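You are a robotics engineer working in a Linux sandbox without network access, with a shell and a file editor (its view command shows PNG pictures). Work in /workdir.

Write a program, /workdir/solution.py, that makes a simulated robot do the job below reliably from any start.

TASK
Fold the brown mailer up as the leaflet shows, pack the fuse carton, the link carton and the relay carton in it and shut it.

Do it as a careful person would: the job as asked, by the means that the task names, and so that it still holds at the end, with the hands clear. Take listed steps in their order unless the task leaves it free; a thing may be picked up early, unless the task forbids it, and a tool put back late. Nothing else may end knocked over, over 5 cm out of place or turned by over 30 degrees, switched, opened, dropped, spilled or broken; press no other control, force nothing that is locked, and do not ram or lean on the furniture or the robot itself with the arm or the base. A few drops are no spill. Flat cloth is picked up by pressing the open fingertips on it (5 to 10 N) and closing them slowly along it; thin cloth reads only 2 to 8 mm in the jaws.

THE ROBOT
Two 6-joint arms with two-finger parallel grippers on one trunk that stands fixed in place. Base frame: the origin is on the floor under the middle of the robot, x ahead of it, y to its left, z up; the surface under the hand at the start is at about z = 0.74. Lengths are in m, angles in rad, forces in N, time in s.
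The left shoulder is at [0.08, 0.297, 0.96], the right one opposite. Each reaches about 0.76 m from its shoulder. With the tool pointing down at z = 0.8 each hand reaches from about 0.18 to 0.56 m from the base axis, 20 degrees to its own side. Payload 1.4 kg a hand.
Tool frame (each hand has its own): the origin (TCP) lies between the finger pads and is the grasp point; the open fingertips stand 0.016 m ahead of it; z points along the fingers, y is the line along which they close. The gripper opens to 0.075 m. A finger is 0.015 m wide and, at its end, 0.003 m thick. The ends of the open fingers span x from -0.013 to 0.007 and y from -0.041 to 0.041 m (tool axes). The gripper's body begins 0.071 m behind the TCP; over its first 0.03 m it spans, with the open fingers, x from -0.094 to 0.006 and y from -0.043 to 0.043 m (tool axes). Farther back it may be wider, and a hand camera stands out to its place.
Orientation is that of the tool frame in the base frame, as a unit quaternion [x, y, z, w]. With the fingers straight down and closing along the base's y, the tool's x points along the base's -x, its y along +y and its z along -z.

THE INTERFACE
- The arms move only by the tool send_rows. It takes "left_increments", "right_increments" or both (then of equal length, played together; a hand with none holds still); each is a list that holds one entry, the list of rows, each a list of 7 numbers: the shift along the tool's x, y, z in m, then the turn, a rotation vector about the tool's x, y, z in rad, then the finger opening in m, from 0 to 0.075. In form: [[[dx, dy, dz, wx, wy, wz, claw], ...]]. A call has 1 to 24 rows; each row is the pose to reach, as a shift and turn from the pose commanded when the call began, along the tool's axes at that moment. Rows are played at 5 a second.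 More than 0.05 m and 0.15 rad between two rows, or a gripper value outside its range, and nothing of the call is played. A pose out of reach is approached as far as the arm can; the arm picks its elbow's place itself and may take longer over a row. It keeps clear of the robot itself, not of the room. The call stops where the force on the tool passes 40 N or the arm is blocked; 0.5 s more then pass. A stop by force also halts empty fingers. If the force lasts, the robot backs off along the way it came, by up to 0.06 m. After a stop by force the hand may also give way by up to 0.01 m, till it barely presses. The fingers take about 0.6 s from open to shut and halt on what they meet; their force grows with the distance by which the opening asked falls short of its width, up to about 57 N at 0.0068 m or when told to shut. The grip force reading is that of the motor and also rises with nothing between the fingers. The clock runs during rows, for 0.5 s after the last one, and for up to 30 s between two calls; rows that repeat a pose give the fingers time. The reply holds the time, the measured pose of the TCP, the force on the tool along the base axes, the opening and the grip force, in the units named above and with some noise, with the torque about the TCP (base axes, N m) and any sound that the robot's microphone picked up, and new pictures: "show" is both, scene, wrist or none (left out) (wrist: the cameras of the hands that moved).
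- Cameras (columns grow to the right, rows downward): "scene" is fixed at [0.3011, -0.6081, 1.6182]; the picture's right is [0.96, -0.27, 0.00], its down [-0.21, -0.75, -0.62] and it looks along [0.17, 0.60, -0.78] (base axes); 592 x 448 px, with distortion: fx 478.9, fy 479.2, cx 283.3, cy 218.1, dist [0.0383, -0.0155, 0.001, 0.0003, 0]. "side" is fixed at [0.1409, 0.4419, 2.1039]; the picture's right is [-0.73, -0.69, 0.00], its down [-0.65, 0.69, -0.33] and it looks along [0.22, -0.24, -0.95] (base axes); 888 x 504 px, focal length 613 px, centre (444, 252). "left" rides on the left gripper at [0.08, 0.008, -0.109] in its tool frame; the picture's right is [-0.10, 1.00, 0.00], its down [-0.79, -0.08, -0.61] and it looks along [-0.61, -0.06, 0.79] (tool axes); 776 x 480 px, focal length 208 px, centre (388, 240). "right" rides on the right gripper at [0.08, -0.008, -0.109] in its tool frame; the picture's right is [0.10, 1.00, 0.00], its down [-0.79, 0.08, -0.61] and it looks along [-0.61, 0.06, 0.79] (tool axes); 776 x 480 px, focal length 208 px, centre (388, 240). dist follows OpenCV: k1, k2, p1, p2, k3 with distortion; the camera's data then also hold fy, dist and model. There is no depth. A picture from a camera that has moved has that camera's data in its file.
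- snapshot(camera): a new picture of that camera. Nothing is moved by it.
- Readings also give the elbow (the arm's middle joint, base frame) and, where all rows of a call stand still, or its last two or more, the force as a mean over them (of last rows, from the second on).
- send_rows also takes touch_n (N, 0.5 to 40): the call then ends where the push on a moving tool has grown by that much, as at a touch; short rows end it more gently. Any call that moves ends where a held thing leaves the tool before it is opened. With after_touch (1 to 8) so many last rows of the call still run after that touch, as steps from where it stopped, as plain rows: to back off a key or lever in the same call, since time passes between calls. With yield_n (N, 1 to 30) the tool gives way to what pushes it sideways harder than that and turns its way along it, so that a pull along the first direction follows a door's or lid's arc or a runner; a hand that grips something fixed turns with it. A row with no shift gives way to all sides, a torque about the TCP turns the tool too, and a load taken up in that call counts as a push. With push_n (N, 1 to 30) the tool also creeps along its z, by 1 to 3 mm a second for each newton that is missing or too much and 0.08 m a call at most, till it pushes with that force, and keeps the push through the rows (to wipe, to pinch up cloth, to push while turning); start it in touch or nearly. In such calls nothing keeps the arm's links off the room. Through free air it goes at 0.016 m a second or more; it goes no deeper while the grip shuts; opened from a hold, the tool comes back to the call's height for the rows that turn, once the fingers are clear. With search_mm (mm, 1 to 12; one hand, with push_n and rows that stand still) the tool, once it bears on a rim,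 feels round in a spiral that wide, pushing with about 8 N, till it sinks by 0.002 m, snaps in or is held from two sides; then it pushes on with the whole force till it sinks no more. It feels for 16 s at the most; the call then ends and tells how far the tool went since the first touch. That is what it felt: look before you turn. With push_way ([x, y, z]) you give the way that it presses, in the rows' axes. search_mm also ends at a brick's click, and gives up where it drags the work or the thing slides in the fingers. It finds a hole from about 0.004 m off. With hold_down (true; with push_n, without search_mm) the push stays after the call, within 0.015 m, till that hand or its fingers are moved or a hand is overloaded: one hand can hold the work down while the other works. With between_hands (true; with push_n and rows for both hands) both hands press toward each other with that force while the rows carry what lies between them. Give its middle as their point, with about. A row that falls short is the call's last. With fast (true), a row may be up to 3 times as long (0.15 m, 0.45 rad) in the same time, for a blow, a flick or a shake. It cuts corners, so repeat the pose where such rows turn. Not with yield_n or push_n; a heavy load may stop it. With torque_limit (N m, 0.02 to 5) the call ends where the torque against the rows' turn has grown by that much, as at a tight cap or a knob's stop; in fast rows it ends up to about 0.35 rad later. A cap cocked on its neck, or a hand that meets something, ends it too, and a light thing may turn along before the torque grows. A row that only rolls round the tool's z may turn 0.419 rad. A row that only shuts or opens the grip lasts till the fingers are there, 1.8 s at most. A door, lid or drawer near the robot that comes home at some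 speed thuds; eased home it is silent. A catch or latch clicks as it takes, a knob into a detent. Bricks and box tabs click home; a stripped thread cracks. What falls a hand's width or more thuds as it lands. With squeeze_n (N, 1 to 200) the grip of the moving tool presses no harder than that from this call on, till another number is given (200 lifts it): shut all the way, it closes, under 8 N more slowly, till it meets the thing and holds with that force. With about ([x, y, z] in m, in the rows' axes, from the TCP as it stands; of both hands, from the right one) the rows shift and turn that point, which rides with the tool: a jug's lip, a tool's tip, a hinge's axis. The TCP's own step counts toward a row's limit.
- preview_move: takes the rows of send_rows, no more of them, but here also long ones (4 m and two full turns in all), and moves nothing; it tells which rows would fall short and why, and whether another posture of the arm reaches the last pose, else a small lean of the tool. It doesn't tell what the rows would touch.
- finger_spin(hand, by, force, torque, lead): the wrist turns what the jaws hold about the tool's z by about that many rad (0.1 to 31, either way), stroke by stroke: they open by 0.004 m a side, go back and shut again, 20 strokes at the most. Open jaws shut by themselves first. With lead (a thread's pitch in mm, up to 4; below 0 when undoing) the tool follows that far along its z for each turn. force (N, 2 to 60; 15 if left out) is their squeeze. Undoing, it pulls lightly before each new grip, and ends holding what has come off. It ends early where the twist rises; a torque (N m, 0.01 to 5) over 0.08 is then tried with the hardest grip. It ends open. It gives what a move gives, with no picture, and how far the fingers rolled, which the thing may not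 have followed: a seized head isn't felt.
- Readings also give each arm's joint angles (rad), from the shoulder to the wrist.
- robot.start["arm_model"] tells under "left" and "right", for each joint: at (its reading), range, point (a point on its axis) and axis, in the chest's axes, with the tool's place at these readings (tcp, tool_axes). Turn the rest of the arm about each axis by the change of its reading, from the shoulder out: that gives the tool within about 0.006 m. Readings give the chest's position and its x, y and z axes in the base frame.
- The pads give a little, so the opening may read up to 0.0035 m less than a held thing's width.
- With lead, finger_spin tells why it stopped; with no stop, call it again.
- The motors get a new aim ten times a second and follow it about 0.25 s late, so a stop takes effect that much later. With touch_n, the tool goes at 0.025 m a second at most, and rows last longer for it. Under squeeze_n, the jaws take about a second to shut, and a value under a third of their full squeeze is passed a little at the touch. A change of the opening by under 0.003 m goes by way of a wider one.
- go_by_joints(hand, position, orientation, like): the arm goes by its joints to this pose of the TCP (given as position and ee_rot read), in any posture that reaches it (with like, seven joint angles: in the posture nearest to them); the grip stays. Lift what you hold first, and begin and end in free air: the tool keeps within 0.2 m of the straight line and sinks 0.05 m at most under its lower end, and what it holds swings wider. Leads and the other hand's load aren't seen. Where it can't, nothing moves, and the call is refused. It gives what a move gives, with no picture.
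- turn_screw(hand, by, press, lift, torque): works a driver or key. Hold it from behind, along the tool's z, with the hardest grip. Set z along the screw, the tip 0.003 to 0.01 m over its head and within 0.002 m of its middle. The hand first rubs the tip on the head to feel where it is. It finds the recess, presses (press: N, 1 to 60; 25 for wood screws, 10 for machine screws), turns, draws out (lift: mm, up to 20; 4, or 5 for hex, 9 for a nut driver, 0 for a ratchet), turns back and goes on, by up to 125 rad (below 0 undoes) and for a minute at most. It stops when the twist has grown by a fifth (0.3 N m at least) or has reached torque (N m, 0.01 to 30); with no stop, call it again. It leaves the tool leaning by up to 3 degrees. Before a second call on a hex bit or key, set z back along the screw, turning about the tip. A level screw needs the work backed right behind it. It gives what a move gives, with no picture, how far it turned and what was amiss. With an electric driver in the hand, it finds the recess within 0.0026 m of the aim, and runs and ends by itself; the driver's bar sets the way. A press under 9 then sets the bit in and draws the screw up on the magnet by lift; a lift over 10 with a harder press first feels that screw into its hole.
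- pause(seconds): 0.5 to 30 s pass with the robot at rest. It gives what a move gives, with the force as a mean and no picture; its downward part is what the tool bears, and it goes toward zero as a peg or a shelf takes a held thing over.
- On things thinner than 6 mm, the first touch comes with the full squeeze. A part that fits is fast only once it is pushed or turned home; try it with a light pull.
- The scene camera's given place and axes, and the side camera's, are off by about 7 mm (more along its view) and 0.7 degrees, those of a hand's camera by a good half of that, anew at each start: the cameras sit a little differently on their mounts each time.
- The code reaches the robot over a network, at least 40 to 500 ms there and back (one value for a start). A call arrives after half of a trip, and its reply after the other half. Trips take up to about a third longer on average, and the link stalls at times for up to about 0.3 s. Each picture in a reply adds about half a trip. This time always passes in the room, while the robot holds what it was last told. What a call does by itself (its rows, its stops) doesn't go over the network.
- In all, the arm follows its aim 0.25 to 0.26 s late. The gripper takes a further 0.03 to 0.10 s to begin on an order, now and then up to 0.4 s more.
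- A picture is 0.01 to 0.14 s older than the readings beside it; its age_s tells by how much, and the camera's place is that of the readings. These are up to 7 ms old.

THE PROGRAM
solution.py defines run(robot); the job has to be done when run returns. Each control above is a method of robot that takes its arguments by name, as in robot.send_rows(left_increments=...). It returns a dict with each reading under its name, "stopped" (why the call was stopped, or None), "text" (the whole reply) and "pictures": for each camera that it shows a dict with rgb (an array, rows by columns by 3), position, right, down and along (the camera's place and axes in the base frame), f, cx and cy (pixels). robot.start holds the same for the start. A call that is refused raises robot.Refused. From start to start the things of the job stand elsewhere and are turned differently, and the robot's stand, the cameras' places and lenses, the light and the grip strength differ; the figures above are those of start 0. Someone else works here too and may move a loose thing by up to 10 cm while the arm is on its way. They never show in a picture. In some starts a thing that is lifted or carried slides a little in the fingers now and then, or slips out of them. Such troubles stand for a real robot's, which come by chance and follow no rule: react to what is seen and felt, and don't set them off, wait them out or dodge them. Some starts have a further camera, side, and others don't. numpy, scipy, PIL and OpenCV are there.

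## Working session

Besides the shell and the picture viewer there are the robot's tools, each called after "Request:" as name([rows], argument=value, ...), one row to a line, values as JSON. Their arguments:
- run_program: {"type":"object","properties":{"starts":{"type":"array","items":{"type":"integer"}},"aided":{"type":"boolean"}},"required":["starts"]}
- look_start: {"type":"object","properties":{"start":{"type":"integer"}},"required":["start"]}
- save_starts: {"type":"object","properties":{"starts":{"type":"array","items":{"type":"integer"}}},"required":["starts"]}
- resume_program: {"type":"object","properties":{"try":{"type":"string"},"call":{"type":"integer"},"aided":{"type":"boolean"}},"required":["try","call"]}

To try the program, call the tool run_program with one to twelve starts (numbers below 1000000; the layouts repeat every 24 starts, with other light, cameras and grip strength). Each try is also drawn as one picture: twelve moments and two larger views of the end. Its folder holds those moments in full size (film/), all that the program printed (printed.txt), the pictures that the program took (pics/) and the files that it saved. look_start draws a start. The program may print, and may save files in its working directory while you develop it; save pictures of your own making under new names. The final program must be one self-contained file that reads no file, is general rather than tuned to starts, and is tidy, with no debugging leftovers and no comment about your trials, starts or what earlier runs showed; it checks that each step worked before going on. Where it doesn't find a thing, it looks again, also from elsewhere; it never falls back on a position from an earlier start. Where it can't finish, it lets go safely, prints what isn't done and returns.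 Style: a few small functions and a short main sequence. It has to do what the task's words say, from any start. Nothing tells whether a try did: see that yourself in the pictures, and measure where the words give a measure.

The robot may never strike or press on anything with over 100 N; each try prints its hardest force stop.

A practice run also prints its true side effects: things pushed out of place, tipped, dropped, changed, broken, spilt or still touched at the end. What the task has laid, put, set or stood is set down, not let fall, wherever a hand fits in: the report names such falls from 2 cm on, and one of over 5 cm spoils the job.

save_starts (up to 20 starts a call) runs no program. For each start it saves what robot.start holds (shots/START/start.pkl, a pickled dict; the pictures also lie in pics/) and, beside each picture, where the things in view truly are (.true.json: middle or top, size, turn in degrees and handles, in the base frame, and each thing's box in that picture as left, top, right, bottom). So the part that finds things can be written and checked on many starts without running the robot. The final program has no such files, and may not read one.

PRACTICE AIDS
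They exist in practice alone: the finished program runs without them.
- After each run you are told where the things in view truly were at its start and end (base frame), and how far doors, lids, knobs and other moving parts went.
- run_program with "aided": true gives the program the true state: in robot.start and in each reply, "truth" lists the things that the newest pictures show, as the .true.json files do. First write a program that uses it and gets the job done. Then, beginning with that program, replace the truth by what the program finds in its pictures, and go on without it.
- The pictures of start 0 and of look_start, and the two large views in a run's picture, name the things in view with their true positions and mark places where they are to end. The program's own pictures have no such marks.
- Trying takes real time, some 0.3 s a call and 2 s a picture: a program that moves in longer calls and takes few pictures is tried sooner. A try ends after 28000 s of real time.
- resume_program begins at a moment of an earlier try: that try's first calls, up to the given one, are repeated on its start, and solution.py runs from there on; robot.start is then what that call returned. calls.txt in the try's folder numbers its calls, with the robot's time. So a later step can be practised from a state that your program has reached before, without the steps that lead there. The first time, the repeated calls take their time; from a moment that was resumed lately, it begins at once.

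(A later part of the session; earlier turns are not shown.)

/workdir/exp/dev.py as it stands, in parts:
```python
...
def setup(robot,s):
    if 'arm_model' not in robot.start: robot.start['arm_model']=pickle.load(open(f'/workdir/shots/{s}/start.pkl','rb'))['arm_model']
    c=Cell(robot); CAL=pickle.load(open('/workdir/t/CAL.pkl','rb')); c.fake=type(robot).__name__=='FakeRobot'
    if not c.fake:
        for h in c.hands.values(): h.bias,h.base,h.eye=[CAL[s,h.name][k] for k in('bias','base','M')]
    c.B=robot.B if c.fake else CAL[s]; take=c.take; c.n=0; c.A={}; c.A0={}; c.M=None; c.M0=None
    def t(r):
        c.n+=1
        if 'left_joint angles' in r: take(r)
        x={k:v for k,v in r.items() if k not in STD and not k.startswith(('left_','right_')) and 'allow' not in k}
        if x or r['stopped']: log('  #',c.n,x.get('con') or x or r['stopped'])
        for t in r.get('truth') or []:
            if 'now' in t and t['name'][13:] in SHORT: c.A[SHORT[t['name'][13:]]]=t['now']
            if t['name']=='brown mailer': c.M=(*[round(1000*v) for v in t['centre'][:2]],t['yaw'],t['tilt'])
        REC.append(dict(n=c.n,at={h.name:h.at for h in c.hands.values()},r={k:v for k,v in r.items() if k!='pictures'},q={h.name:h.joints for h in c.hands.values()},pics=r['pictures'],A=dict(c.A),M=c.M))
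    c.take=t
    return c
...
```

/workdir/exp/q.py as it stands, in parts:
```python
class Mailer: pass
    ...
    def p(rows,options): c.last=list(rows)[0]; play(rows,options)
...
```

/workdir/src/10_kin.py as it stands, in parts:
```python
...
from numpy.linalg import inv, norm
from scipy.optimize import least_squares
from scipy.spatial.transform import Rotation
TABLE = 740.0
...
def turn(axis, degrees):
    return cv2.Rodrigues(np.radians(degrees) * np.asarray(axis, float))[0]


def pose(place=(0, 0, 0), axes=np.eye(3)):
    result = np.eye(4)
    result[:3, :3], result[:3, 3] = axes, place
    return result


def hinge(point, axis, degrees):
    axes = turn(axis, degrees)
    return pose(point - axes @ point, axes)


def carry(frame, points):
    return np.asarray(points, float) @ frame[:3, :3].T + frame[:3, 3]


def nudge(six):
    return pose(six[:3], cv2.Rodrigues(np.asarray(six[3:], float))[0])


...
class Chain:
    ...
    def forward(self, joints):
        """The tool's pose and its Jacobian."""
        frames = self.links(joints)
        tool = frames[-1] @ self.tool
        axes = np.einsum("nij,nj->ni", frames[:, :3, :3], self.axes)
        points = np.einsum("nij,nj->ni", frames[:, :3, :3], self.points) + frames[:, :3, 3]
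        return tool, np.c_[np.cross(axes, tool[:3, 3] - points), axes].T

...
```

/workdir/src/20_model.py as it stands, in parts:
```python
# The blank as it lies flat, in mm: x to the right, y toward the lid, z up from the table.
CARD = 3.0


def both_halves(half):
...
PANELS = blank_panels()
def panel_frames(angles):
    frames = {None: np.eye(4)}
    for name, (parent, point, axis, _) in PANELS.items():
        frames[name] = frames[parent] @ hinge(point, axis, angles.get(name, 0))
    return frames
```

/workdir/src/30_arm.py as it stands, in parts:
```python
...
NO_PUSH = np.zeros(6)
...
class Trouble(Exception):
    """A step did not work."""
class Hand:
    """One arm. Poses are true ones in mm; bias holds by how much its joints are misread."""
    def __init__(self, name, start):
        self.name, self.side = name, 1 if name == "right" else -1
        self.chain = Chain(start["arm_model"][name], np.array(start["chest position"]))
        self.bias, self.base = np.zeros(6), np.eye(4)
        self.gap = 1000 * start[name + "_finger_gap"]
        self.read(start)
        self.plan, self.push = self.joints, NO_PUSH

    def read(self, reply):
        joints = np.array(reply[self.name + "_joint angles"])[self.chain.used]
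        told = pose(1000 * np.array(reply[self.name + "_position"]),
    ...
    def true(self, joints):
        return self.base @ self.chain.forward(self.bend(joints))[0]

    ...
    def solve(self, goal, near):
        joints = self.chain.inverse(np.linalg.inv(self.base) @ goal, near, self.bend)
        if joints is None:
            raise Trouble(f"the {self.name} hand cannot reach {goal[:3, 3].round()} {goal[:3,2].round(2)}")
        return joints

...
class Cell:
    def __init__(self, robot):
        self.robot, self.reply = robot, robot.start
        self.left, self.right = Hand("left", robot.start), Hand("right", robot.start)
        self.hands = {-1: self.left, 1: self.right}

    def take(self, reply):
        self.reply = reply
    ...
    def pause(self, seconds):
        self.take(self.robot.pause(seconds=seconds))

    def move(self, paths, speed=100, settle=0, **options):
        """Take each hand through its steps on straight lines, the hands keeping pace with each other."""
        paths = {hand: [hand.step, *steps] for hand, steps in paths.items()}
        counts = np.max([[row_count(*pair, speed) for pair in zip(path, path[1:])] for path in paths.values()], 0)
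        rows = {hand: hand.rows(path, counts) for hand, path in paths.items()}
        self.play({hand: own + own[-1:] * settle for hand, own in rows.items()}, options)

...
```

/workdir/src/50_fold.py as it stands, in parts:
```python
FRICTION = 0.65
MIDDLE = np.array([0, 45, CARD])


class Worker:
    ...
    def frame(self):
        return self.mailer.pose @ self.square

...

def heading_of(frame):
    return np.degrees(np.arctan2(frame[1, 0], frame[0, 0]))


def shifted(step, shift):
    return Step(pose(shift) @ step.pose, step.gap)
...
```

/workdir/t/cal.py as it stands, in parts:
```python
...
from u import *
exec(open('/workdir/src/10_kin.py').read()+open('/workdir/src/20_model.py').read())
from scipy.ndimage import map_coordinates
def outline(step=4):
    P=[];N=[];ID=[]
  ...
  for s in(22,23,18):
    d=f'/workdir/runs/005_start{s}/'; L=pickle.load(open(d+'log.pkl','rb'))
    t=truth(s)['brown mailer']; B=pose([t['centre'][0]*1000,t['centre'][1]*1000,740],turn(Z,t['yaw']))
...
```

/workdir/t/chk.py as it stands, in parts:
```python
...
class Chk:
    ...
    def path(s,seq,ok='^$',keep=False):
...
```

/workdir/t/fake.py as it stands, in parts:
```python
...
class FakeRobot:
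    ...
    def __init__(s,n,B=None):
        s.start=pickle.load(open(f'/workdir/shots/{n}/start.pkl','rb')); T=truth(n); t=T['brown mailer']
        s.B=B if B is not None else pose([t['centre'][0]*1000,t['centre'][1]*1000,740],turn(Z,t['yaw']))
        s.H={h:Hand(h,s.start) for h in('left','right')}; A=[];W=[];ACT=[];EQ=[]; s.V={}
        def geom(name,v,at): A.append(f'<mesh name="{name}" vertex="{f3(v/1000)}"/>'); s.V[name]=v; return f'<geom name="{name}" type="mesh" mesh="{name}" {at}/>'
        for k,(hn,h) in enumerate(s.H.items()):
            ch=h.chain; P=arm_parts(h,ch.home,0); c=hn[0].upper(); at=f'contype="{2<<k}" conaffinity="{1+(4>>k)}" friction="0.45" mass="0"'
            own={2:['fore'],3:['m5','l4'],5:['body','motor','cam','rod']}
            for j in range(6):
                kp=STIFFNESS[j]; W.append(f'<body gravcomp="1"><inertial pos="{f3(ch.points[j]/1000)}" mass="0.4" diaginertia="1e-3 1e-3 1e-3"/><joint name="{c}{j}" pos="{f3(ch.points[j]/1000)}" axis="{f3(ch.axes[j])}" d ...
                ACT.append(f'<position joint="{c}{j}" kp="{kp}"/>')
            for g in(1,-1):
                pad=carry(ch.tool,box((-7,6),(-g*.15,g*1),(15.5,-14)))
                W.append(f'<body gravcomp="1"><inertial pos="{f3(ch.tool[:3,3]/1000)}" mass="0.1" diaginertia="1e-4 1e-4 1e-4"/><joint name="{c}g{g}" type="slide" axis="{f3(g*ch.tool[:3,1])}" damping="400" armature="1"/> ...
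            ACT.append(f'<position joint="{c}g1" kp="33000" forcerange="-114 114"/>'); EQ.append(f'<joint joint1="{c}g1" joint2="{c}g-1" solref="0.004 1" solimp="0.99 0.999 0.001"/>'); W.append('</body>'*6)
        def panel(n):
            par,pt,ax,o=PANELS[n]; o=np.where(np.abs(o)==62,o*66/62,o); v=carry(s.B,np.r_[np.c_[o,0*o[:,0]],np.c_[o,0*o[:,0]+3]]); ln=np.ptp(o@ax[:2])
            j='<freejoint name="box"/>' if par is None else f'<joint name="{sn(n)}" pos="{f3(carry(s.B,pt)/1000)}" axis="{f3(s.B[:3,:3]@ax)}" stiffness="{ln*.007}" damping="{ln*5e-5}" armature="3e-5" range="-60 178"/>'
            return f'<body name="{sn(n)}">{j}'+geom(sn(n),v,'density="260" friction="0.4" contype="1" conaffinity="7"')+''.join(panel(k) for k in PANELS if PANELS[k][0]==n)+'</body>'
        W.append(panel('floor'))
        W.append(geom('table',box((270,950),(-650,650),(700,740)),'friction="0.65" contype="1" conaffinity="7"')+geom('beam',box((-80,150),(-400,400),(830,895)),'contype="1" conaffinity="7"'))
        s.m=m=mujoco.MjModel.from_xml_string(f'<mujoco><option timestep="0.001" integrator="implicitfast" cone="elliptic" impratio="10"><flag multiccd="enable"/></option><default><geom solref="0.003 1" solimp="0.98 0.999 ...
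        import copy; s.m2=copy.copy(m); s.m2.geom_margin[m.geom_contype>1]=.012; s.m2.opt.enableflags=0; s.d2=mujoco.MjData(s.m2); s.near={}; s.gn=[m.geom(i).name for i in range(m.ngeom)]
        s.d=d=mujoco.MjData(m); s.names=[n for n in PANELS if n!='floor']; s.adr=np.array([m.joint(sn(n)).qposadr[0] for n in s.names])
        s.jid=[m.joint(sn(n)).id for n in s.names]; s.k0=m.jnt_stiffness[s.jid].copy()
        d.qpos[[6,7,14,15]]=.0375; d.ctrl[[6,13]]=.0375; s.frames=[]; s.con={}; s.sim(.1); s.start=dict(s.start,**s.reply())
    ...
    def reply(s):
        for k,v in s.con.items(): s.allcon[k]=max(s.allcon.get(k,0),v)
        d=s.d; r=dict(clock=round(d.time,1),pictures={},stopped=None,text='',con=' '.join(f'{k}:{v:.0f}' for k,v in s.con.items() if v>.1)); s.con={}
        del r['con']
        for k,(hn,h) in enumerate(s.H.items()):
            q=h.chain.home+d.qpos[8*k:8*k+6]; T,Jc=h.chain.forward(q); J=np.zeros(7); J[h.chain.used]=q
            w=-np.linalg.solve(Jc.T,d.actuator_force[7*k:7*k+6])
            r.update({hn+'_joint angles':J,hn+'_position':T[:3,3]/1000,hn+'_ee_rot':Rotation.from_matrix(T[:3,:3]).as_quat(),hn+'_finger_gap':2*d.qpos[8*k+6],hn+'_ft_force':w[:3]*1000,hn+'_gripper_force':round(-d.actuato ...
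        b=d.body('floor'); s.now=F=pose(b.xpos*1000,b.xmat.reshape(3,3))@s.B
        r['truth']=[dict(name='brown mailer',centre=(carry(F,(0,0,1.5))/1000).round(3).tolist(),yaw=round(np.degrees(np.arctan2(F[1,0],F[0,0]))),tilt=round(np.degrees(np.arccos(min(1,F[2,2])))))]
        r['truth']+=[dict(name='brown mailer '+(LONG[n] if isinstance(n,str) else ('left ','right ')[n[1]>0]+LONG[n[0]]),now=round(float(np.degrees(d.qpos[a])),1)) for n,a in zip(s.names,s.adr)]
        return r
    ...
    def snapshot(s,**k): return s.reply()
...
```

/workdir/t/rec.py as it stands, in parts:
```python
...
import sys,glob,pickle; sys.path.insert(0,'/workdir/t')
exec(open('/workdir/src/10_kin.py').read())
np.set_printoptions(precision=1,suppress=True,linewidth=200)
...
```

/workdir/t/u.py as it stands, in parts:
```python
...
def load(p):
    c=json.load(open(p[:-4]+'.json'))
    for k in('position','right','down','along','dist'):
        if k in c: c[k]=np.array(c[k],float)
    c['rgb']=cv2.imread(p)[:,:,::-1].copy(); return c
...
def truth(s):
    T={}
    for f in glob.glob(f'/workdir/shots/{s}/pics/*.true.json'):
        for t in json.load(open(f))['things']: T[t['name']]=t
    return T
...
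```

View /workdir/v/a.jpg

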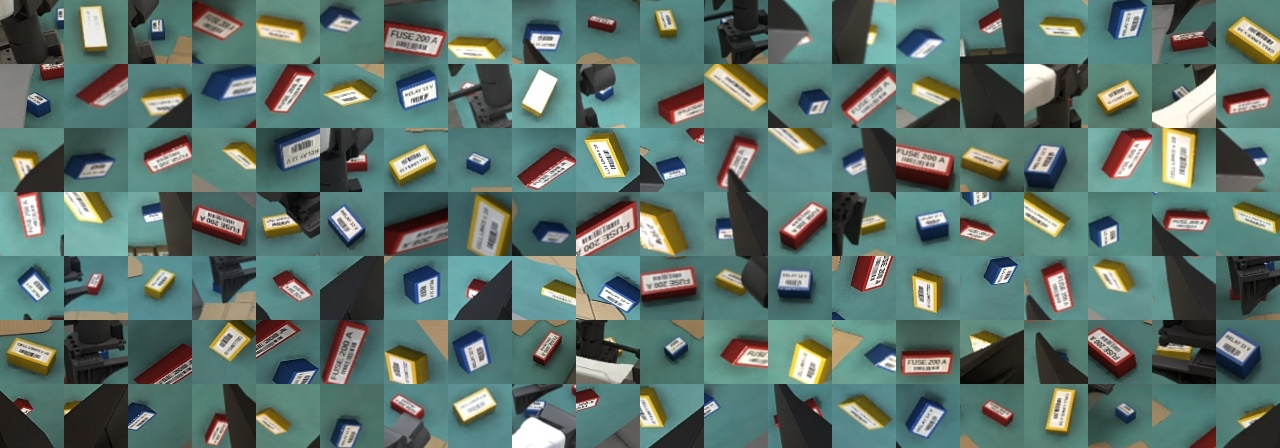

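```bash
cd /workdir; cat > src/25_view.py <<'E'


def edge_samples():
    """Points along the edges of all panels: the panel's number, the point, and the way the edge runs."""
    samples = []
    for number, (*_, outline) in enumerate(PANELS.values()):
        for start, way in zip(outline, np.roll(outline, -1, 0) - outline):
            count = max(1, int(norm(way) / 5))
            samples += [(number, [*(start + way * (i + 0.5) / count), 0], [*(way / norm(way)), 0]) for i in range(count)]
    return [np.array(column) for column in zip(*samples)]


EDGES = edge_samples()
SLABS = [np.array([(x, y, z) for x, y in outline for z in (0, CARD)]) for *_, outline in PANELS.values()]


def camera_pose(picture):
    axes = np.transpose([picture["right"], picture["down"], picture["along"]])
    return pose(1000 * np.array(picture["position"]), Rotation.from_matrix(axes).as_matrix())


class View:
    """A picture, its colours, and the pose of its camera."""

    def __init__(self, picture, eye):
        self.eye = eye
        self.focal = np.array([picture["f"], picture.get("fy", picture["f"])])
        self.centre = np.array([picture["cx"], picture["cy"]])
        self.distortion = np.array(picture.get("dist", np.zeros(5)), float)
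        rgb = cv2.GaussianBlur(np.float32(picture["rgb"]), (0, 0), 0.6)
        self.hsv = cv2.cvtColor(rgb, cv2.COLOR_RGB2HSV)
        self.tint = (rgb[..., 0] - rgb[..., 1]) / (rgb.sum(2) + 20)
        self.table = (self.tint < -0.06) & self.coloured(170, 25, 0.15)
        self.card = (self.tint > 0.035) & self.coloured(31, 12, 0.22)
        self.cover = np.float32(self.card) - self.table

    def coloured(self, hue, spread, saturation):
        return (abs((self.hsv[..., 0] - hue + 180) % 360 - 180) < spread) & (self.hsv[..., 1] > saturation) & (self.hsv[..., 2] > 25)

    def project(self, points, frames=np.eye(4)):
        """Pixels of points that are given in one frame, or each in its own."""
        frames = inv(self.eye) @ frames
        points = np.einsum("...ij,...j->...i", frames[..., :3, :3], points) + frames[..., :3, 3]
        flat = points[..., :2] / np.maximum(points[..., 2:], 10)
        k1, k2, p1, p2, k3 = self.distortion
        square = np.minimum((flat ** 2).sum(-1, keepdims=True), 1.5)
        scale = 1 + square * (k1 + square * (k2 + square * k3)) + 2 * flat @ [[p2], [p1]]
        return self.centre + self.focal * (flat * scale + square * [p2, p1])

    def ground(self, pixels, height=0):
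        """Where the rays through pixels come down to a height over the table."""
        flat = cv2.undistortPoints(((pixels - self.centre) / self.focal).reshape(-1, 1, 2), np.eye(3), self.distortion)
        rays = np.c_[flat[:, 0], np.ones(len(flat))] @ self.eye[:3, :3].T
        return self.eye[:3, 3] + rays * (TABLE + height - self.eye[2, 3]) / np.minimum(rays[:, 2:], -0.01)

    def silhouette(self, frames):
        mask = np.zeros(self.tint.shape, np.uint8)
        counts = [len(slab) for slab in SLABS]
        pixels = np.int32(16 * self.project(np.concatenate(SLABS), np.repeat(frames, counts, 0)))
        for corners in np.split(pixels, np.cumsum(counts[:-1])):
            cv2.fillConvexPoly(mask, cv2.convexHull(corners), 1, shift=4)
        return mask

    def overlap(self, frames):
        """How much more card than table the picture shows where the panels would be."""
        mask = self.silhouette(frames)
        return cv2.mean(self.cover, mask)[0] * cv2.countNonZero(mask)

    def match(self, frames, reach):
        """Pair the panels' outline with nearby borders of card and table. Gives the misses as a function of frames."""
        panel, points, along = [np.concatenate([column, column]) for column in EDGES]
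        low, high, ahead = [self.project(points + shift, frames[panel]) for shift in (0, CARD * Z, along)]
        normal = (ahead - low)[:, ::-1] * np.repeat([[1, -1], [-1, 1]], len(panel) // 2, 0)
        normal /= norm(normal, axis=1, keepdims=True) + 1e-9
        points = points + np.outer(((high - low) * normal).sum(1) > 0, CARD * Z)
        pixels = self.project(points, frames[panel])
        free = map_coordinates(self.silhouette(frames), (pixels + 2.5 * normal).T[::-1], order=0, cval=1) == 0
        panel, points, pixels, normal = panel[free], points[free], pixels[free], normal[free]

        steps = np.arange(-reach - 2.5, reach + 2.6, 0.5)
        line = map_coordinates(self.tint, (pixels + steps[:, None, None] * normal).T[::-1], order=1)
        drop = (line[:, 4:-6] - line[:, 6:-4]) * (line[:, :-10] > 0.035) * (line[:, 10:] < -0.06)
        best, found = drop.argmax(1), drop.max(1) > 0.01
        ramp = np.take_along_axis(line, best[:, None] + np.arange(11), 1)[found]
        border = steps[best[found]] + (((ramp - ramp[:, -1:]) / (ramp[:, :1] - ramp[:, -1:])).clip(0, 1).sum(1) - 0.5) / 2
        return lambda frames: ((self.project(points[found], frames[panel[found]]) - pixels[found]) * normal[found]).sum(1) - border


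def fit_edges(views, arrange, spread, reaches):
    """The numbers, likely within spread, for which the panels that arrange gives fit the borders in the views."""
    numbers, unit = np.zeros(len(spread)), np.eye(len(spread))
    for reach in reaches:
        frames = arrange(numbers * spread)
        matches = [view.match(frames, reach) for view in views]

        def misses(numbers):
            frames = arrange(numbers * spread)
            return np.concatenate([match(frames) for match in matches])

        miss, change = misses(numbers), 0 * numbers
        slopes = np.array([misses(numbers + 1e-3 * way) - miss for way in unit]) / 1e-3
        for tolerance in np.geomspace(reach, reach / 5, 6):
            weighed = slopes * 0.2 / (1 + ((miss + change @ slopes) / tolerance) ** 2)
            change = -np.linalg.solve(weighed @ slopes.T + unit, weighed @ miss + numbers)
        numbers += change
    miss = misses(numbers)
    trace("fit", len(miss), np.median(abs(miss)).round(2), numbers.round(1) if len(numbers) == 18 else "")
    if len(miss) < 40 or np.median(abs(miss)) > 1.2:
        raise Trouble("the mailer's outline is not found in the pictures")


def climb(merit, numbers, steps):
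    """Change one number after another, by ever smaller steps, as long as the merit grows."""
    numbers, best = np.array(numbers, float), merit(numbers)
    for scale in (4, 2, 1):
        before = None
        while best != before:
            before = best
            for change in np.r_[np.diag(steps), -np.diag(steps)] * scale:
                if (value := merit(numbers + change)) > best:
                    numbers, best = numbers + change, value
    return numbers
E
cat > src/40_see.py <<'E'


class Mailer:
    """Where the mailer is and how far each of its panels is folded, as last seen."""

    def __init__(self, cell):
        self.cell, self.pose, self.angles = cell, None, dict.fromkeys(PANELS, 0)
        self.bent = []

    def numbers(self):
        return np.r_[self.pose[:2, 3], heading_of(self.pose), [self.angles[name] for name in self.bent]]

    def arrange(self, numbers):
        self.pose = lying(*numbers[:3])
        self.angles.update(zip(self.bent, numbers[3:]))
        return self.pose @ np.array([frame for name, frame in panel_frames(self.angles).items() if name])

    def merit(self, views):
        def overlap(numbers):
            frames = self.arrange(numbers)
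            return sum(view.overlap(frames) for view in views)
        return overlap

    def find(self, views):
        """Search the whole table for the flat blank."""
        borders = [view.card & (cv2.dilate(np.uint8(view.table), np.ones((7, 7))) > 0) for view in views]
        places = [place for view, border in zip(views, borders) if border.any()
                  for place in view.ground(np.argwhere(border)[::5, ::-1]) if norm(place[:2]) < 750]
        if not places:
            raise Trouble("no card is seen on the table")
        merit = self.merit(views)
        starts = [(*(np.median(places, 0) - turn(Z, heading) @ MIDDLE)[:2], heading) for heading in range(0, 360, 30)]
        self.arrange(max((climb(merit, start, [8, 8, 3]) for start in starts), key=merit))

    def fit(self, views):
        start, count, merit = self.numbers(), len(self.bent), self.merit(views)
        start = climb(lambda numbers: merit(numbers) - 3 * abs(numbers - start).sum(), start, [5, 5, 2] + count * [4])
        fit_edges(views, lambda change: self.arrange(start + change), np.array([20, 20, 10] + count * [6]), [8, 5, 3])

    def look(self, *cameras, expect=()):
        """Measure the mailer anew. expect: the angles at which the panels that have just been worked should stand."""
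        self.angles.update(expect)
        self.bent += [name for name in expect if name not in self.bent]
        self.fit(self.cell.views(*cameras))


def calibrate_hand(hand, views, postures, frames):
    """Learn from pictures of the blank how the arm is misread and how its camera sits."""
    shoulder, mount = pose(hand.chain.points[0]), hand.mount

    def arrange(numbers):
        hand.bias, hand.mount = numbers[:6], mount @ nudge(numbers[6:12])
        hand.base = shoulder @ nudge(numbers[12:]) @ inv(shoulder)
        for view, joints in zip(views, postures):
            view.eye = hand.true(joints) @ hand.mount
        return frames

    spread = np.r_[0.01, 0.01, 0.01, 0.05, 0.03, 0.03, np.repeat([4, 0.007, 18, 0.02], 3)]
    fit_edges(views, arrange, spread, [40, 30, 20, 12, 6, 3, 3])


def calibrate_scene(view, frames):
    eye = view.eye

    def arrange(numbers):
        view.eye = eye @ nudge(numbers)
        return frames

    fit_edges([view], arrange, np.array([7, 7, 12, 0.012, 0.012, 0.012]), [8, 5, 3])
    return view.eye


Carton = namedtuple("Carton", "name size colour place")
CARTONS = [Carton("fuse carton", (85, 34, 28), (358, 16, 0.5), (-50, 8)),
           Carton("link carton", (75, 40, 24), (50, 9, 0.58), (48, 8)),
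           Carton("relay carton", (50, 36, 30), (218, 16, 0.5), (-3, 8))]
CORNERS = np.array([(x, y, z) for x in (-0.5, 0.5) for y in (-0.5, 0.5) for z in (0, 1)])
COMPASS = np.array([turn(Z, angle)[:2, 0] for angle in range(0, 360, 15)]).T


def spot_carton(view, carton):
    """The poses at which a carton would look like a patch of its colour in a view, each with its miss in mm."""
    mask = np.uint8(view.coloured(*carton.colour))
    count, patches = cv2.connectedComponents(cv2.dilate(mask, np.ones((3, 3))))
    found = []
    for patch in np.flatnonzero(np.bincount(patches[mask > 0], minlength=count) > 30):
        pixels = np.argwhere((patches == patch) & (mask > 0))[:, ::-1]
        extent, middle = (pixels @ COMPASS).max(0) + 0.5, view.ground(pixels.mean(0), carton.size[2] / 2)[0]
        if norm(middle[:2]) < 950 and middle[0] > 150:
            fit = min((least_squares(lambda numbers: (view.project(CORNERS * carton.size, lying(*numbers)) @ COMPASS).max(0) - extent,
                                     [*middle[:2], heading], max_nfev=15) for heading in (5, 65, 125)), key=lambda fit: fit.cost)
            miss = np.sqrt(np.mean(fit.fun ** 2))
            if miss < 0.8 + 0.04 * np.ptp(pixels, axis=0).mean():
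                found.append(((miss + 0.5) * norm(middle - view.eye[:3, 3]) / view.focal[0], lying(*fit.x)))
    return found
E
python3 - <<'E'
s=open('/workdir/src/10_kin.py').read()
s=s.replace("from scipy.optimize","from scipy.ndimage import map_coordinates\nfrom scipy.optimize")
s=s.replace("def hinge(",'''def lying(x, y, heading):
    return pose([x, y, TABLE], turn(Z, heading))


def heading_of(frame):
    return np.degrees(np.arctan2(frame[1, 0], frame[0, 0]))


def hinge(''')
open('/workdir/src/10_kin.py','w').write(s)
s=open('/workdir/src/50_fold.py').read()
s=s.replace('''def heading_of(frame):
    return np.degrees(np.arctan2(frame[1, 0], frame[0, 0]))


''','').replace("MIDDLE = np.array([0, 45, CARD])\n","")
open('/workdir/src/50_fold.py','w').write(s)
s=open('/workdir/src/20_model.py').read()
s=s.replace("CARD = 3.0\n","CARD = 3.0\nMIDDLE = np.array([0, 45, CARD])\n")
open('/workdir/src/20_model.py','w').write(s)
s=open('/workdir/src/30_arm.py').read()
s=s.replace('''        self.plan, self.push = self.joints, NO_PUSH

    def read''','''        self.plan, self.push = self.joints, NO_PUSH
        self.mount = inv(self.chain.forward(self.joints)[0]) @ camera_pose(start["pictures"][name])

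    def read''')
s=s.replace('''1: self.right}
''','''1: self.right}
        self.scene = camera_pose(robot.start["pictures"]["scene"])
''')
s=s.replace('''    def move(self, paths''','''    def views(self, *cameras):
        self.pause(0.5)
        eyes = {"scene": self.scene, **{hand.name: hand.at @ hand.mount for hand in self.hands.values()}}
        return [View(self.robot.snapshot(camera=name)["pictures"][name], eyes[name]) for name in cameras or eyes]

    def move(self, paths''')
open('/workdir/src/30_arm.py','w').write(s)
E
cat > t/lib.py <<'E'
import sys,pickle,time,os; sys.path.insert(0,'/workdir/t')
from u import *
for _f in sorted(glob.glob('/workdir/src/*.py')): exec(compile(open(_f).read(),_f,'exec'))
np.set_printoptions(precision=1,suppress=True,linewidth=200)
TR=[]
def trace(*a): TR.append(a)
def note(*a): pass
def startof(s): return pickle.load(open(f'/workdir/shots/{s}/start.pkl','rb'))
class Rb:
    def __init__(s,n): s.start=startof(n)
wrap=lambda a,p=360:(a+p/2)%p-p/2
E
cat > /tmp/t1.py <<'E'
exec(open('/workdir/t/lib.py').read())
for s in range(24):
    T=truth(s); st=startof(s); V=[View(st['pictures'][c],camera_pose(st['pictures'][c])) for c in('scene','left','right')]
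    m=Mailer(None); t0=time.time(); m.find(V); t=T['brown mailer']; tr=np.r_[1000*np.array(t['centre'][:2]),t['yaw']]; a=wrap(m.numbers()-tr); t1=time.time()
    try: m.fit(V[:1]); calibrate_scene(V[0],m.arrange(m.numbers()))
    except Trouble as e: print('T',end=' ')
    out=[]
    for c in CARTONS:
        t=T[c.name]
        out.append(''.join(','.join(f"{norm(p[:2,3]-1000*np.array(t['centre'][:2])):.0f}/{abs(wrap(heading_of(p)-t['yaw'],180)):.0f}" for e,p in spot_carton(v,c))+'|' for v in V))
    print(s,a.round(),wrap(m.numbers()-tr),TR[-1][1:3],f'{t1-t0:.1f}s',*out)
E
python3 /tmp/t1.py
```

```text
0 [ -2. -10.  -1.] [-3.6  7.1  0.6] (245, np.float64(0.15)) 0.7s |12/1|| |68/0|| 8/2|||
1 [-3.  4.  1.] [-5.1 37.6  0.5] (291, np.float64(0.16)) 0.6s ||| ||| |21/2|30/5|
T 2 [-2.  2.  3.] [ -5.8 -24.1  -0.3] (242, np.float64(1.42)) 0.6s ||27/18| 21/0||| |8/0||
3 [-11.  21.   1.] [-4.8 11.7  0.2] (197, np.float64(0.13)) 0.8s |8/0|52/2| ||28/0| ||46/4|
4 [ 5.  6. -1.] [-4.8 -0.7 -0.7] (280, np.float64(0.14)) 0.8s ||| ||| |16/3||
5 [-18.   0.  -3.] [ -8.7 -10.1  -0.1] (239, np.float64(0.13)) 0.7s ||32/2| ||| ||31/54|
6 [-5.  3. -0.] [ 7.1 15.2  0.7] (271, np.float64(0.11)) 0.7s 15/1||| ||| 15/1|||
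7 [12. -4.  0.] [10.8 -5.9  0.3] (298, np.float64(0.11)) 0.7s 11/1|18/1|| |31/4|15/2| 9/3||38/6|
8 [-3. -2. -0.] [-11.7  -0.5  -0.9] (302, np.float64(0.1)) 0.6s ||| ||26/1| |6/1|29/4|
9 [-1.  7.  1.] [ 5.6 16.4  0.1] (242, np.float64(0.18)) 0.6s ||| ||| |22/3|8/2|
T 10 [-16.  -7.   4.] [11.9 -8.5 -0.5] (245, np.float64(1.22)) 0.7s |4/4|43/7| ||10/3| ||46/6|
11 [  0. -11.   0.] [ -2.6 -12.6  -0.3] (280, np.float64(0.15)) 0.8s |14/3|55/5| 13/0|57/0|| |13/2|81/9|
12 [13. -4. -1.] [ -2.  -15.5   0.5] (270, np.float64(0.09)) 0.6s |19/3|38/6| ||24/3| ||58/7|
13 [ 12. -10.  -2.] [16.2  8.1  0.2] (293, np.float64(0.15)) 0.7s 16/1||| |54/14|| 15/1|||
14 [-1. -0. -1.] [-7.5 23.6  0.8] (235, np.float64(0.16)) 0.7s ||| ||| |5/1||
15 [ 8. 15. -0.] [ 5.3 14.3 -0.7] (302, np.float64(0.1)) 0.6s |9/1|| ||| |9/1|106/8|
16 [-5. 12. -1.] [11.2 10.4 -0.3] (250, np.float64(0.11)) 0.7s |8/0|| ||| 13/1|4/0|41/51|
17 [ 4. -9. -2.] [  8.2 -19.1   0.4] (289, np.float64(0.12)) 0.7s 21/1||| ||| |5/1|17/2|
18 [  6. -17.   3.] [16.  -3.5 -0.1] (316, np.float64(0.1)) 0.7s ||| ||20/0| ||30/5|
19 [0. 2. 1.] [-7.3  4.  -0. ] (277, np.float64(0.22)) 0.7s 8/0|12/4|10/6| ||| 9/1|||
20 [-5. -6.  0.] [-5.6 -6.8 -0.8] (266, np.float64(0.13)) 0.8s ||| ||| |||
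21 [-3. -9.  2.] [-3.9  1.4 -0.1] (320, np.float64(0.14)) 0.7s ||30/4| |75/28|| 3/1|||
22 [ 1. -1. -1.] [ 3.8 -1.   0.1] (322, np.float64(0.12)) 0.7s ||| ||| |||
23 [-3.  1.  0.] [-6.1 10.4  0.5] (317, np.float64(0.16)) 0.6s ||| ||| |||
```

```bash
cd /workdir; python3 - <<'E'
s=open('/workdir/src/40_see.py').read()
s=s.replace('''    mask = np.uint8(view.coloured(*carton.colour))
    count, patches = cv2.connectedComponents(cv2.dilate(mask, np.ones((3, 3))))
    found = []
    for patch in np.flatnonzero(np.bincount(patches[mask > 0], minlength=count) > 30):
        pixels = np.argwhere((patches == patch) & (mask > 0))[:, ::-1]
''','''    sides, label = view.coloured(*carton.colour), (view.cover == 0) & (view.hsv[..., 2] > 125)
    mask = cv2.morphologyEx(np.uint8(sides | label), cv2.MORPH_CLOSE, np.ones((5, 5)))
    patches = cv2.connectedComponents(cv2.morphologyEx(mask, cv2.MORPH_OPEN, np.ones((3, 3))))[1]
    found = []
    for patch in np.flatnonzero(np.bincount(patches[sides & (patches > 0)]) > 20):
        pixels = np.argwhere(patches == patch)[:, ::-1]
''')
a=s.index('def calibrate_hand'); b=s.index('Carton = ')
s=s[:a]+'''def calibrate(cell, mailer, scene, shots):
    """Learn from pictures of the flat blank how the arms are misread and how the cameras sit."""
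    start, eye, mounts = mailer.numbers(), cell.scene, {hand: hand.mount for hand in cell.hands.values()}

    def arrange(numbers):
        cell.scene = scene.eye = eye @ nudge(numbers[3:9])
        for (hand, mount), own in zip(mounts.items(), numbers[9:].reshape(2, 3, 6)):
            shoulder = pose(hand.chain.points[0])
            hand.bias, hand.mount, hand.base = own[0], mount @ nudge(own[1]), shoulder @ nudge(own[2]) @ inv(shoulder)
        for view, hand, joints in shots:
            view.eye = hand.true(joints) @ hand.mount
        return mailer.arrange(start + numbers[:3])

    arm = np.r_[0.01, 0.01, 0.01, 0.05, 0.03, 0.03, np.repeat([4, 0.007, 15, 0.02], 3)]
    fit_edges([scene] + [view for view, *_ in shots], arrange,
              np.r_[40, 40, 8, np.repeat([10, 0.012], 3), arm, arm], [40, 30, 20, 12, 6, 3, 3])


'''+s[b:]
open('/workdir/src/40_see.py','w').write(s)
s=open('/tmp/t1.py').read()
s=s.replace("    try: m.fit(V[:1]); calibrate_scene(V[0],m.arrange(m.numbers()))\n    except Trouble as e: print('T',end=' ')\n","").replace("m.find(V);","m.pose=np.eye(4);").replace("a.round(),wrap(m.numbers()-tr),TR[-1][1:3],f'{t1-t0:.1f}s',","")
open('/tmp/t1.py','w').write(s)
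E
python3 /tmp/t1.py; cat > /tmp/t2.py <<'E'
exec(open('/workdir/t/lib.py').read())
CAL=pickle.load(open('/workdir/t/CAL.pkl','rb'))
for s in(18,22,23):
    d=f'/workdir/runs/005_start{s}/'; L=pickle.load(open(d+'log.pkl','rb')); c=Cell(Rb(s)); m=Mailer(c); shots=[]; test=[]
    st=startof(s); m.find([View(st['pictures'][k],camera_pose(st['pictures'][k])) for k in('scene','left','right')])
    for h in c.hands.values():
        for k,(f,r) in enumerate(zip(sorted(glob.glob(d+f'pics/*_{h.name}.png'))[1:],[r for r in L[4:] if r and r['hand']==h.name])):
            h.read(r); p=load(f); (shots if k<8 else test).append((View(p,camera_pose(p)),h,h.joints))
    p=load(sorted(glob.glob(d+'pics/*scene.png'))[1]); t0=time.time(); calibrate(c,m,View(p,c.scene),shots)
    print(s,f'{time.time()-t0:.1f}s',TR[-1],m.numbers(),CAL[s][:2,3])
    for h in c.hands.values():
        K=CAL[s,h.name]; g=Hand(h.name,st); g.bias,g.base=K['bias'],K['base']
        e=np.array([carry(inv(m.pose)@h.true(q),16*Z)-carry(inv(CAL[s])@g.true(q),16*Z) for v,hh,q in test if hh is h]); print('  ',e.mean(0),e.std(0))
E
python3 /tmp/t2.py
```

```text
0 |11/2|| 10/0|76/7|13/5| 12/2|9/15||
1 58/10||| 39/0|26/6|| |21/2|34/5|
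2 46/4|11/4|26/17| 20/0|6/2|| |8/1|19/0|
3 |10/1|55/1| 11/5||24/1| ||51/2|
4 |17/2|22/1| 6/1|55/9|| |16/3|14/3|
5 |8/8|37/1| 10/0|59/27|6/3| 13/2||43/12|
6 13/0|19/2|11/1| 16/4|43/3|7/4| 15/3|||
7 10/2|17/1|| |37/2|15/2| 9/1||41/3|
8 7/2|6/2|37/8| 23/27|35/1|27/1| 8/1|6/3|28/4|
9 33/5||11/2| 20/2|41/3|| |21/4|9/1|
10 10/0|7/4|42/7| |35/6|13/3| 12/0||46/8|
11 |13/3|54/5| 8/0|63/3|32/1| |12/1|81/8|
12 15/0|20/2|43/6| ||25/4| 15/1||64/5|
13 17/1|56/0|| |68/9|| 14/0|39/1||
14 ||| 24/1|8/13|45/0| |6/2||
15 21/2|11/2|| 14/1|9/5|| 20/2|8/1|108/8|
16 14/2|8/1|32/0| |23/3|25/4| 12/1|3/0|50/5|
17 18/0|3/4|| 27/1|28/4|22/2| 20/1|4/1|17/2|
18 |20/5|| 15/0||20/1| 18/1|29/2|29/5|
19 6/1|13/4|7/8| ||7/3| 8/1||8/7|
20 11/1||43/3| |12/3|25/3| 9/0|11/1||
21 4/1|26/2|29/3| 6/2|88/2|9/2| 3/0||43/3|
22 2/0|22/1|| 11/2|43/2|| 4/2|||
23 9/0|31/0|10/2| 12/3|112/3|| 11/0|||
18 2.4s ('fit', 3797, np.float64(0.26), '') [424.3 -45.  -93.3] [409. -43.]
   [ 0.2 -0.2  0.1] [0.3 0.3 0.7]
   [0.7 0.3 0.7] [0.4 0.5 0.3]
22 2.2s ('fit', 4033, np.float64(0.29), '') [462.3  52.8 -88.8] [454.  46.]
   [-0.5 -0.  -0.4] [0.2 0.6 0.8]
   [0.9 0.1 0.7] [0.2 0.3 0.3]
23 2.2s ('fit', 3979, np.float64(0.27), '') [431.9   9.6 -95.7] [429.   7.]
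   [-0.1 -0.3 -0.2] [0.3 0.4 0.3]
   [0.7 0.  0.4] [0.4 0.7 0.2]
```

```bash
cd /workdir
cat > /tmp/t3.py <<'E'
src=open('/tmp/t2.py').read().replace('(18,22,23)','(18,)'); exec(src)
G=m.pose@inv(CAL[18]); R=pickle.load(open('/workdir/runs/049_start18/rec.pkl','rb')); rng=np.random.default_rng(0)
for r in R:
    if 'scene' in r['pics'] and r['n'] in(3,9,18,20,45,61,63,75,84,94,96,98,114,124,125,133):
        A={k:v for k,v in r['A'].items() if abs(v)>3}; m.bent=list(A); m.angles=dict.fromkeys(PANELS,0); m.angles.update(A); m.pose=G@lying(*r['M'][:3]); tr=m.numbers()
        m.arrange(tr+rng.normal(size=len(tr))*np.r_[15,15,4,[8]*len(A)]); t0=time.time()
        try: m.fit([View(r['pics']['scene'],c.scene)])
        except Trouble as e: print('T',end='')
        print(r['n'],f'{time.time()-t0:.1f}s',TR[-1][1],TR[-1][2],wrap(m.numbers()-tr),tr[3:].round())
print(m.bent)
E
python3 /tmp/t3.py
```

```text
18 2.2s ('fit', 3797, np.float64(0.26), '') [424.3 -45.  -93.3] [409. -43.]
   [ 0.2 -0.2  0.1] [0.3 0.3 0.7]
   [0.7 0.3 0.7] [0.4 0.5 0.3]
3 0.1s 267 0.14 [ 0.9  0.1 -0.1 -0.6] [20.]
9 0.1s 260 0.17 [ 0.8  0.7  0.5 11.3] [36.]
18 0.1s 247 0.13 [ 0.   0.3 -0.3  2. ] [83.]
20 0.0s 260 0.11 [ 0.   0.3 -0.3  2.1] [83.]
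45 0.1s 244 0.14 [ 0.3 -0.4 -0.2  1.1 -0.2] [83. 37.]
61 0.1s 207 0.18 [ 1.3 -0.1 -0.2  1.3 -0.1 -5.9] [82. 79. -7.]
63 0.1s 184 0.16 [ 1.4  0.  -0.2  1.6 -2.  -1.3] [82. 79. -7.]
75 0.1s 268 0.29 [-0.6 -0.1 -0.3  0.7 -3.8 16.3] [90. 73. -7.]
84 0.1s 227 0.68 [ 8.1 -1.1 -2.6 -4.4  1.4  2.1  3.1] [90. 70. 86. -7.]
94 0.1s 239 0.35 [-0.1 -0.5 -0.  -0.1  3.   0.2 -0.  -0.1] [90. 91. 70. 85. -7.]
96 0.1s 253 0.27 [-0.6 -0.5 -0.1  2.  -8.4 -0.4 -3.5  2.5] [83. 91. 70. 85. -7.]
98 0.1s 225 0.26 [ -0.3  -0.1  -0.    1.   11.9   9.9   5.1 -47.7] [83. 91. 70. 85. -7.]
114 0.1s 238 0.28 [ 0.  -0.5 -0.   0.5 14.4  0.2 -5.3  7.4 -0.2] [90. 91. 69. 85. 85. -7.]
124 0.1s 235 0.29 [  0.1  -0.8  -0.    0.1  -8.5 -10.2   0.1   4.6  10.2   0.6] [90. 91. 92. 69. 85. 85. -7.]
125 0.1s 210 0.42 [  0.5  -1.1  -0.3  -0.   -5.6   2.    3.4   1.3  -4.7 -13.7] [90. 91. 92. 69. 85. 85. -7.]
133 0.1s 267 0.36 [ 0.3 -0.1  0.3  1.1 -8.5  7.2  0.6 -5.7  4.9 -1.6] [91. 91. 92. 69. 85. 85. -7.]
['front', ('front ear', -1), ('front ear', 1), 'back', ('back ear', -1), ('back ear', 1), 'tuck']
```

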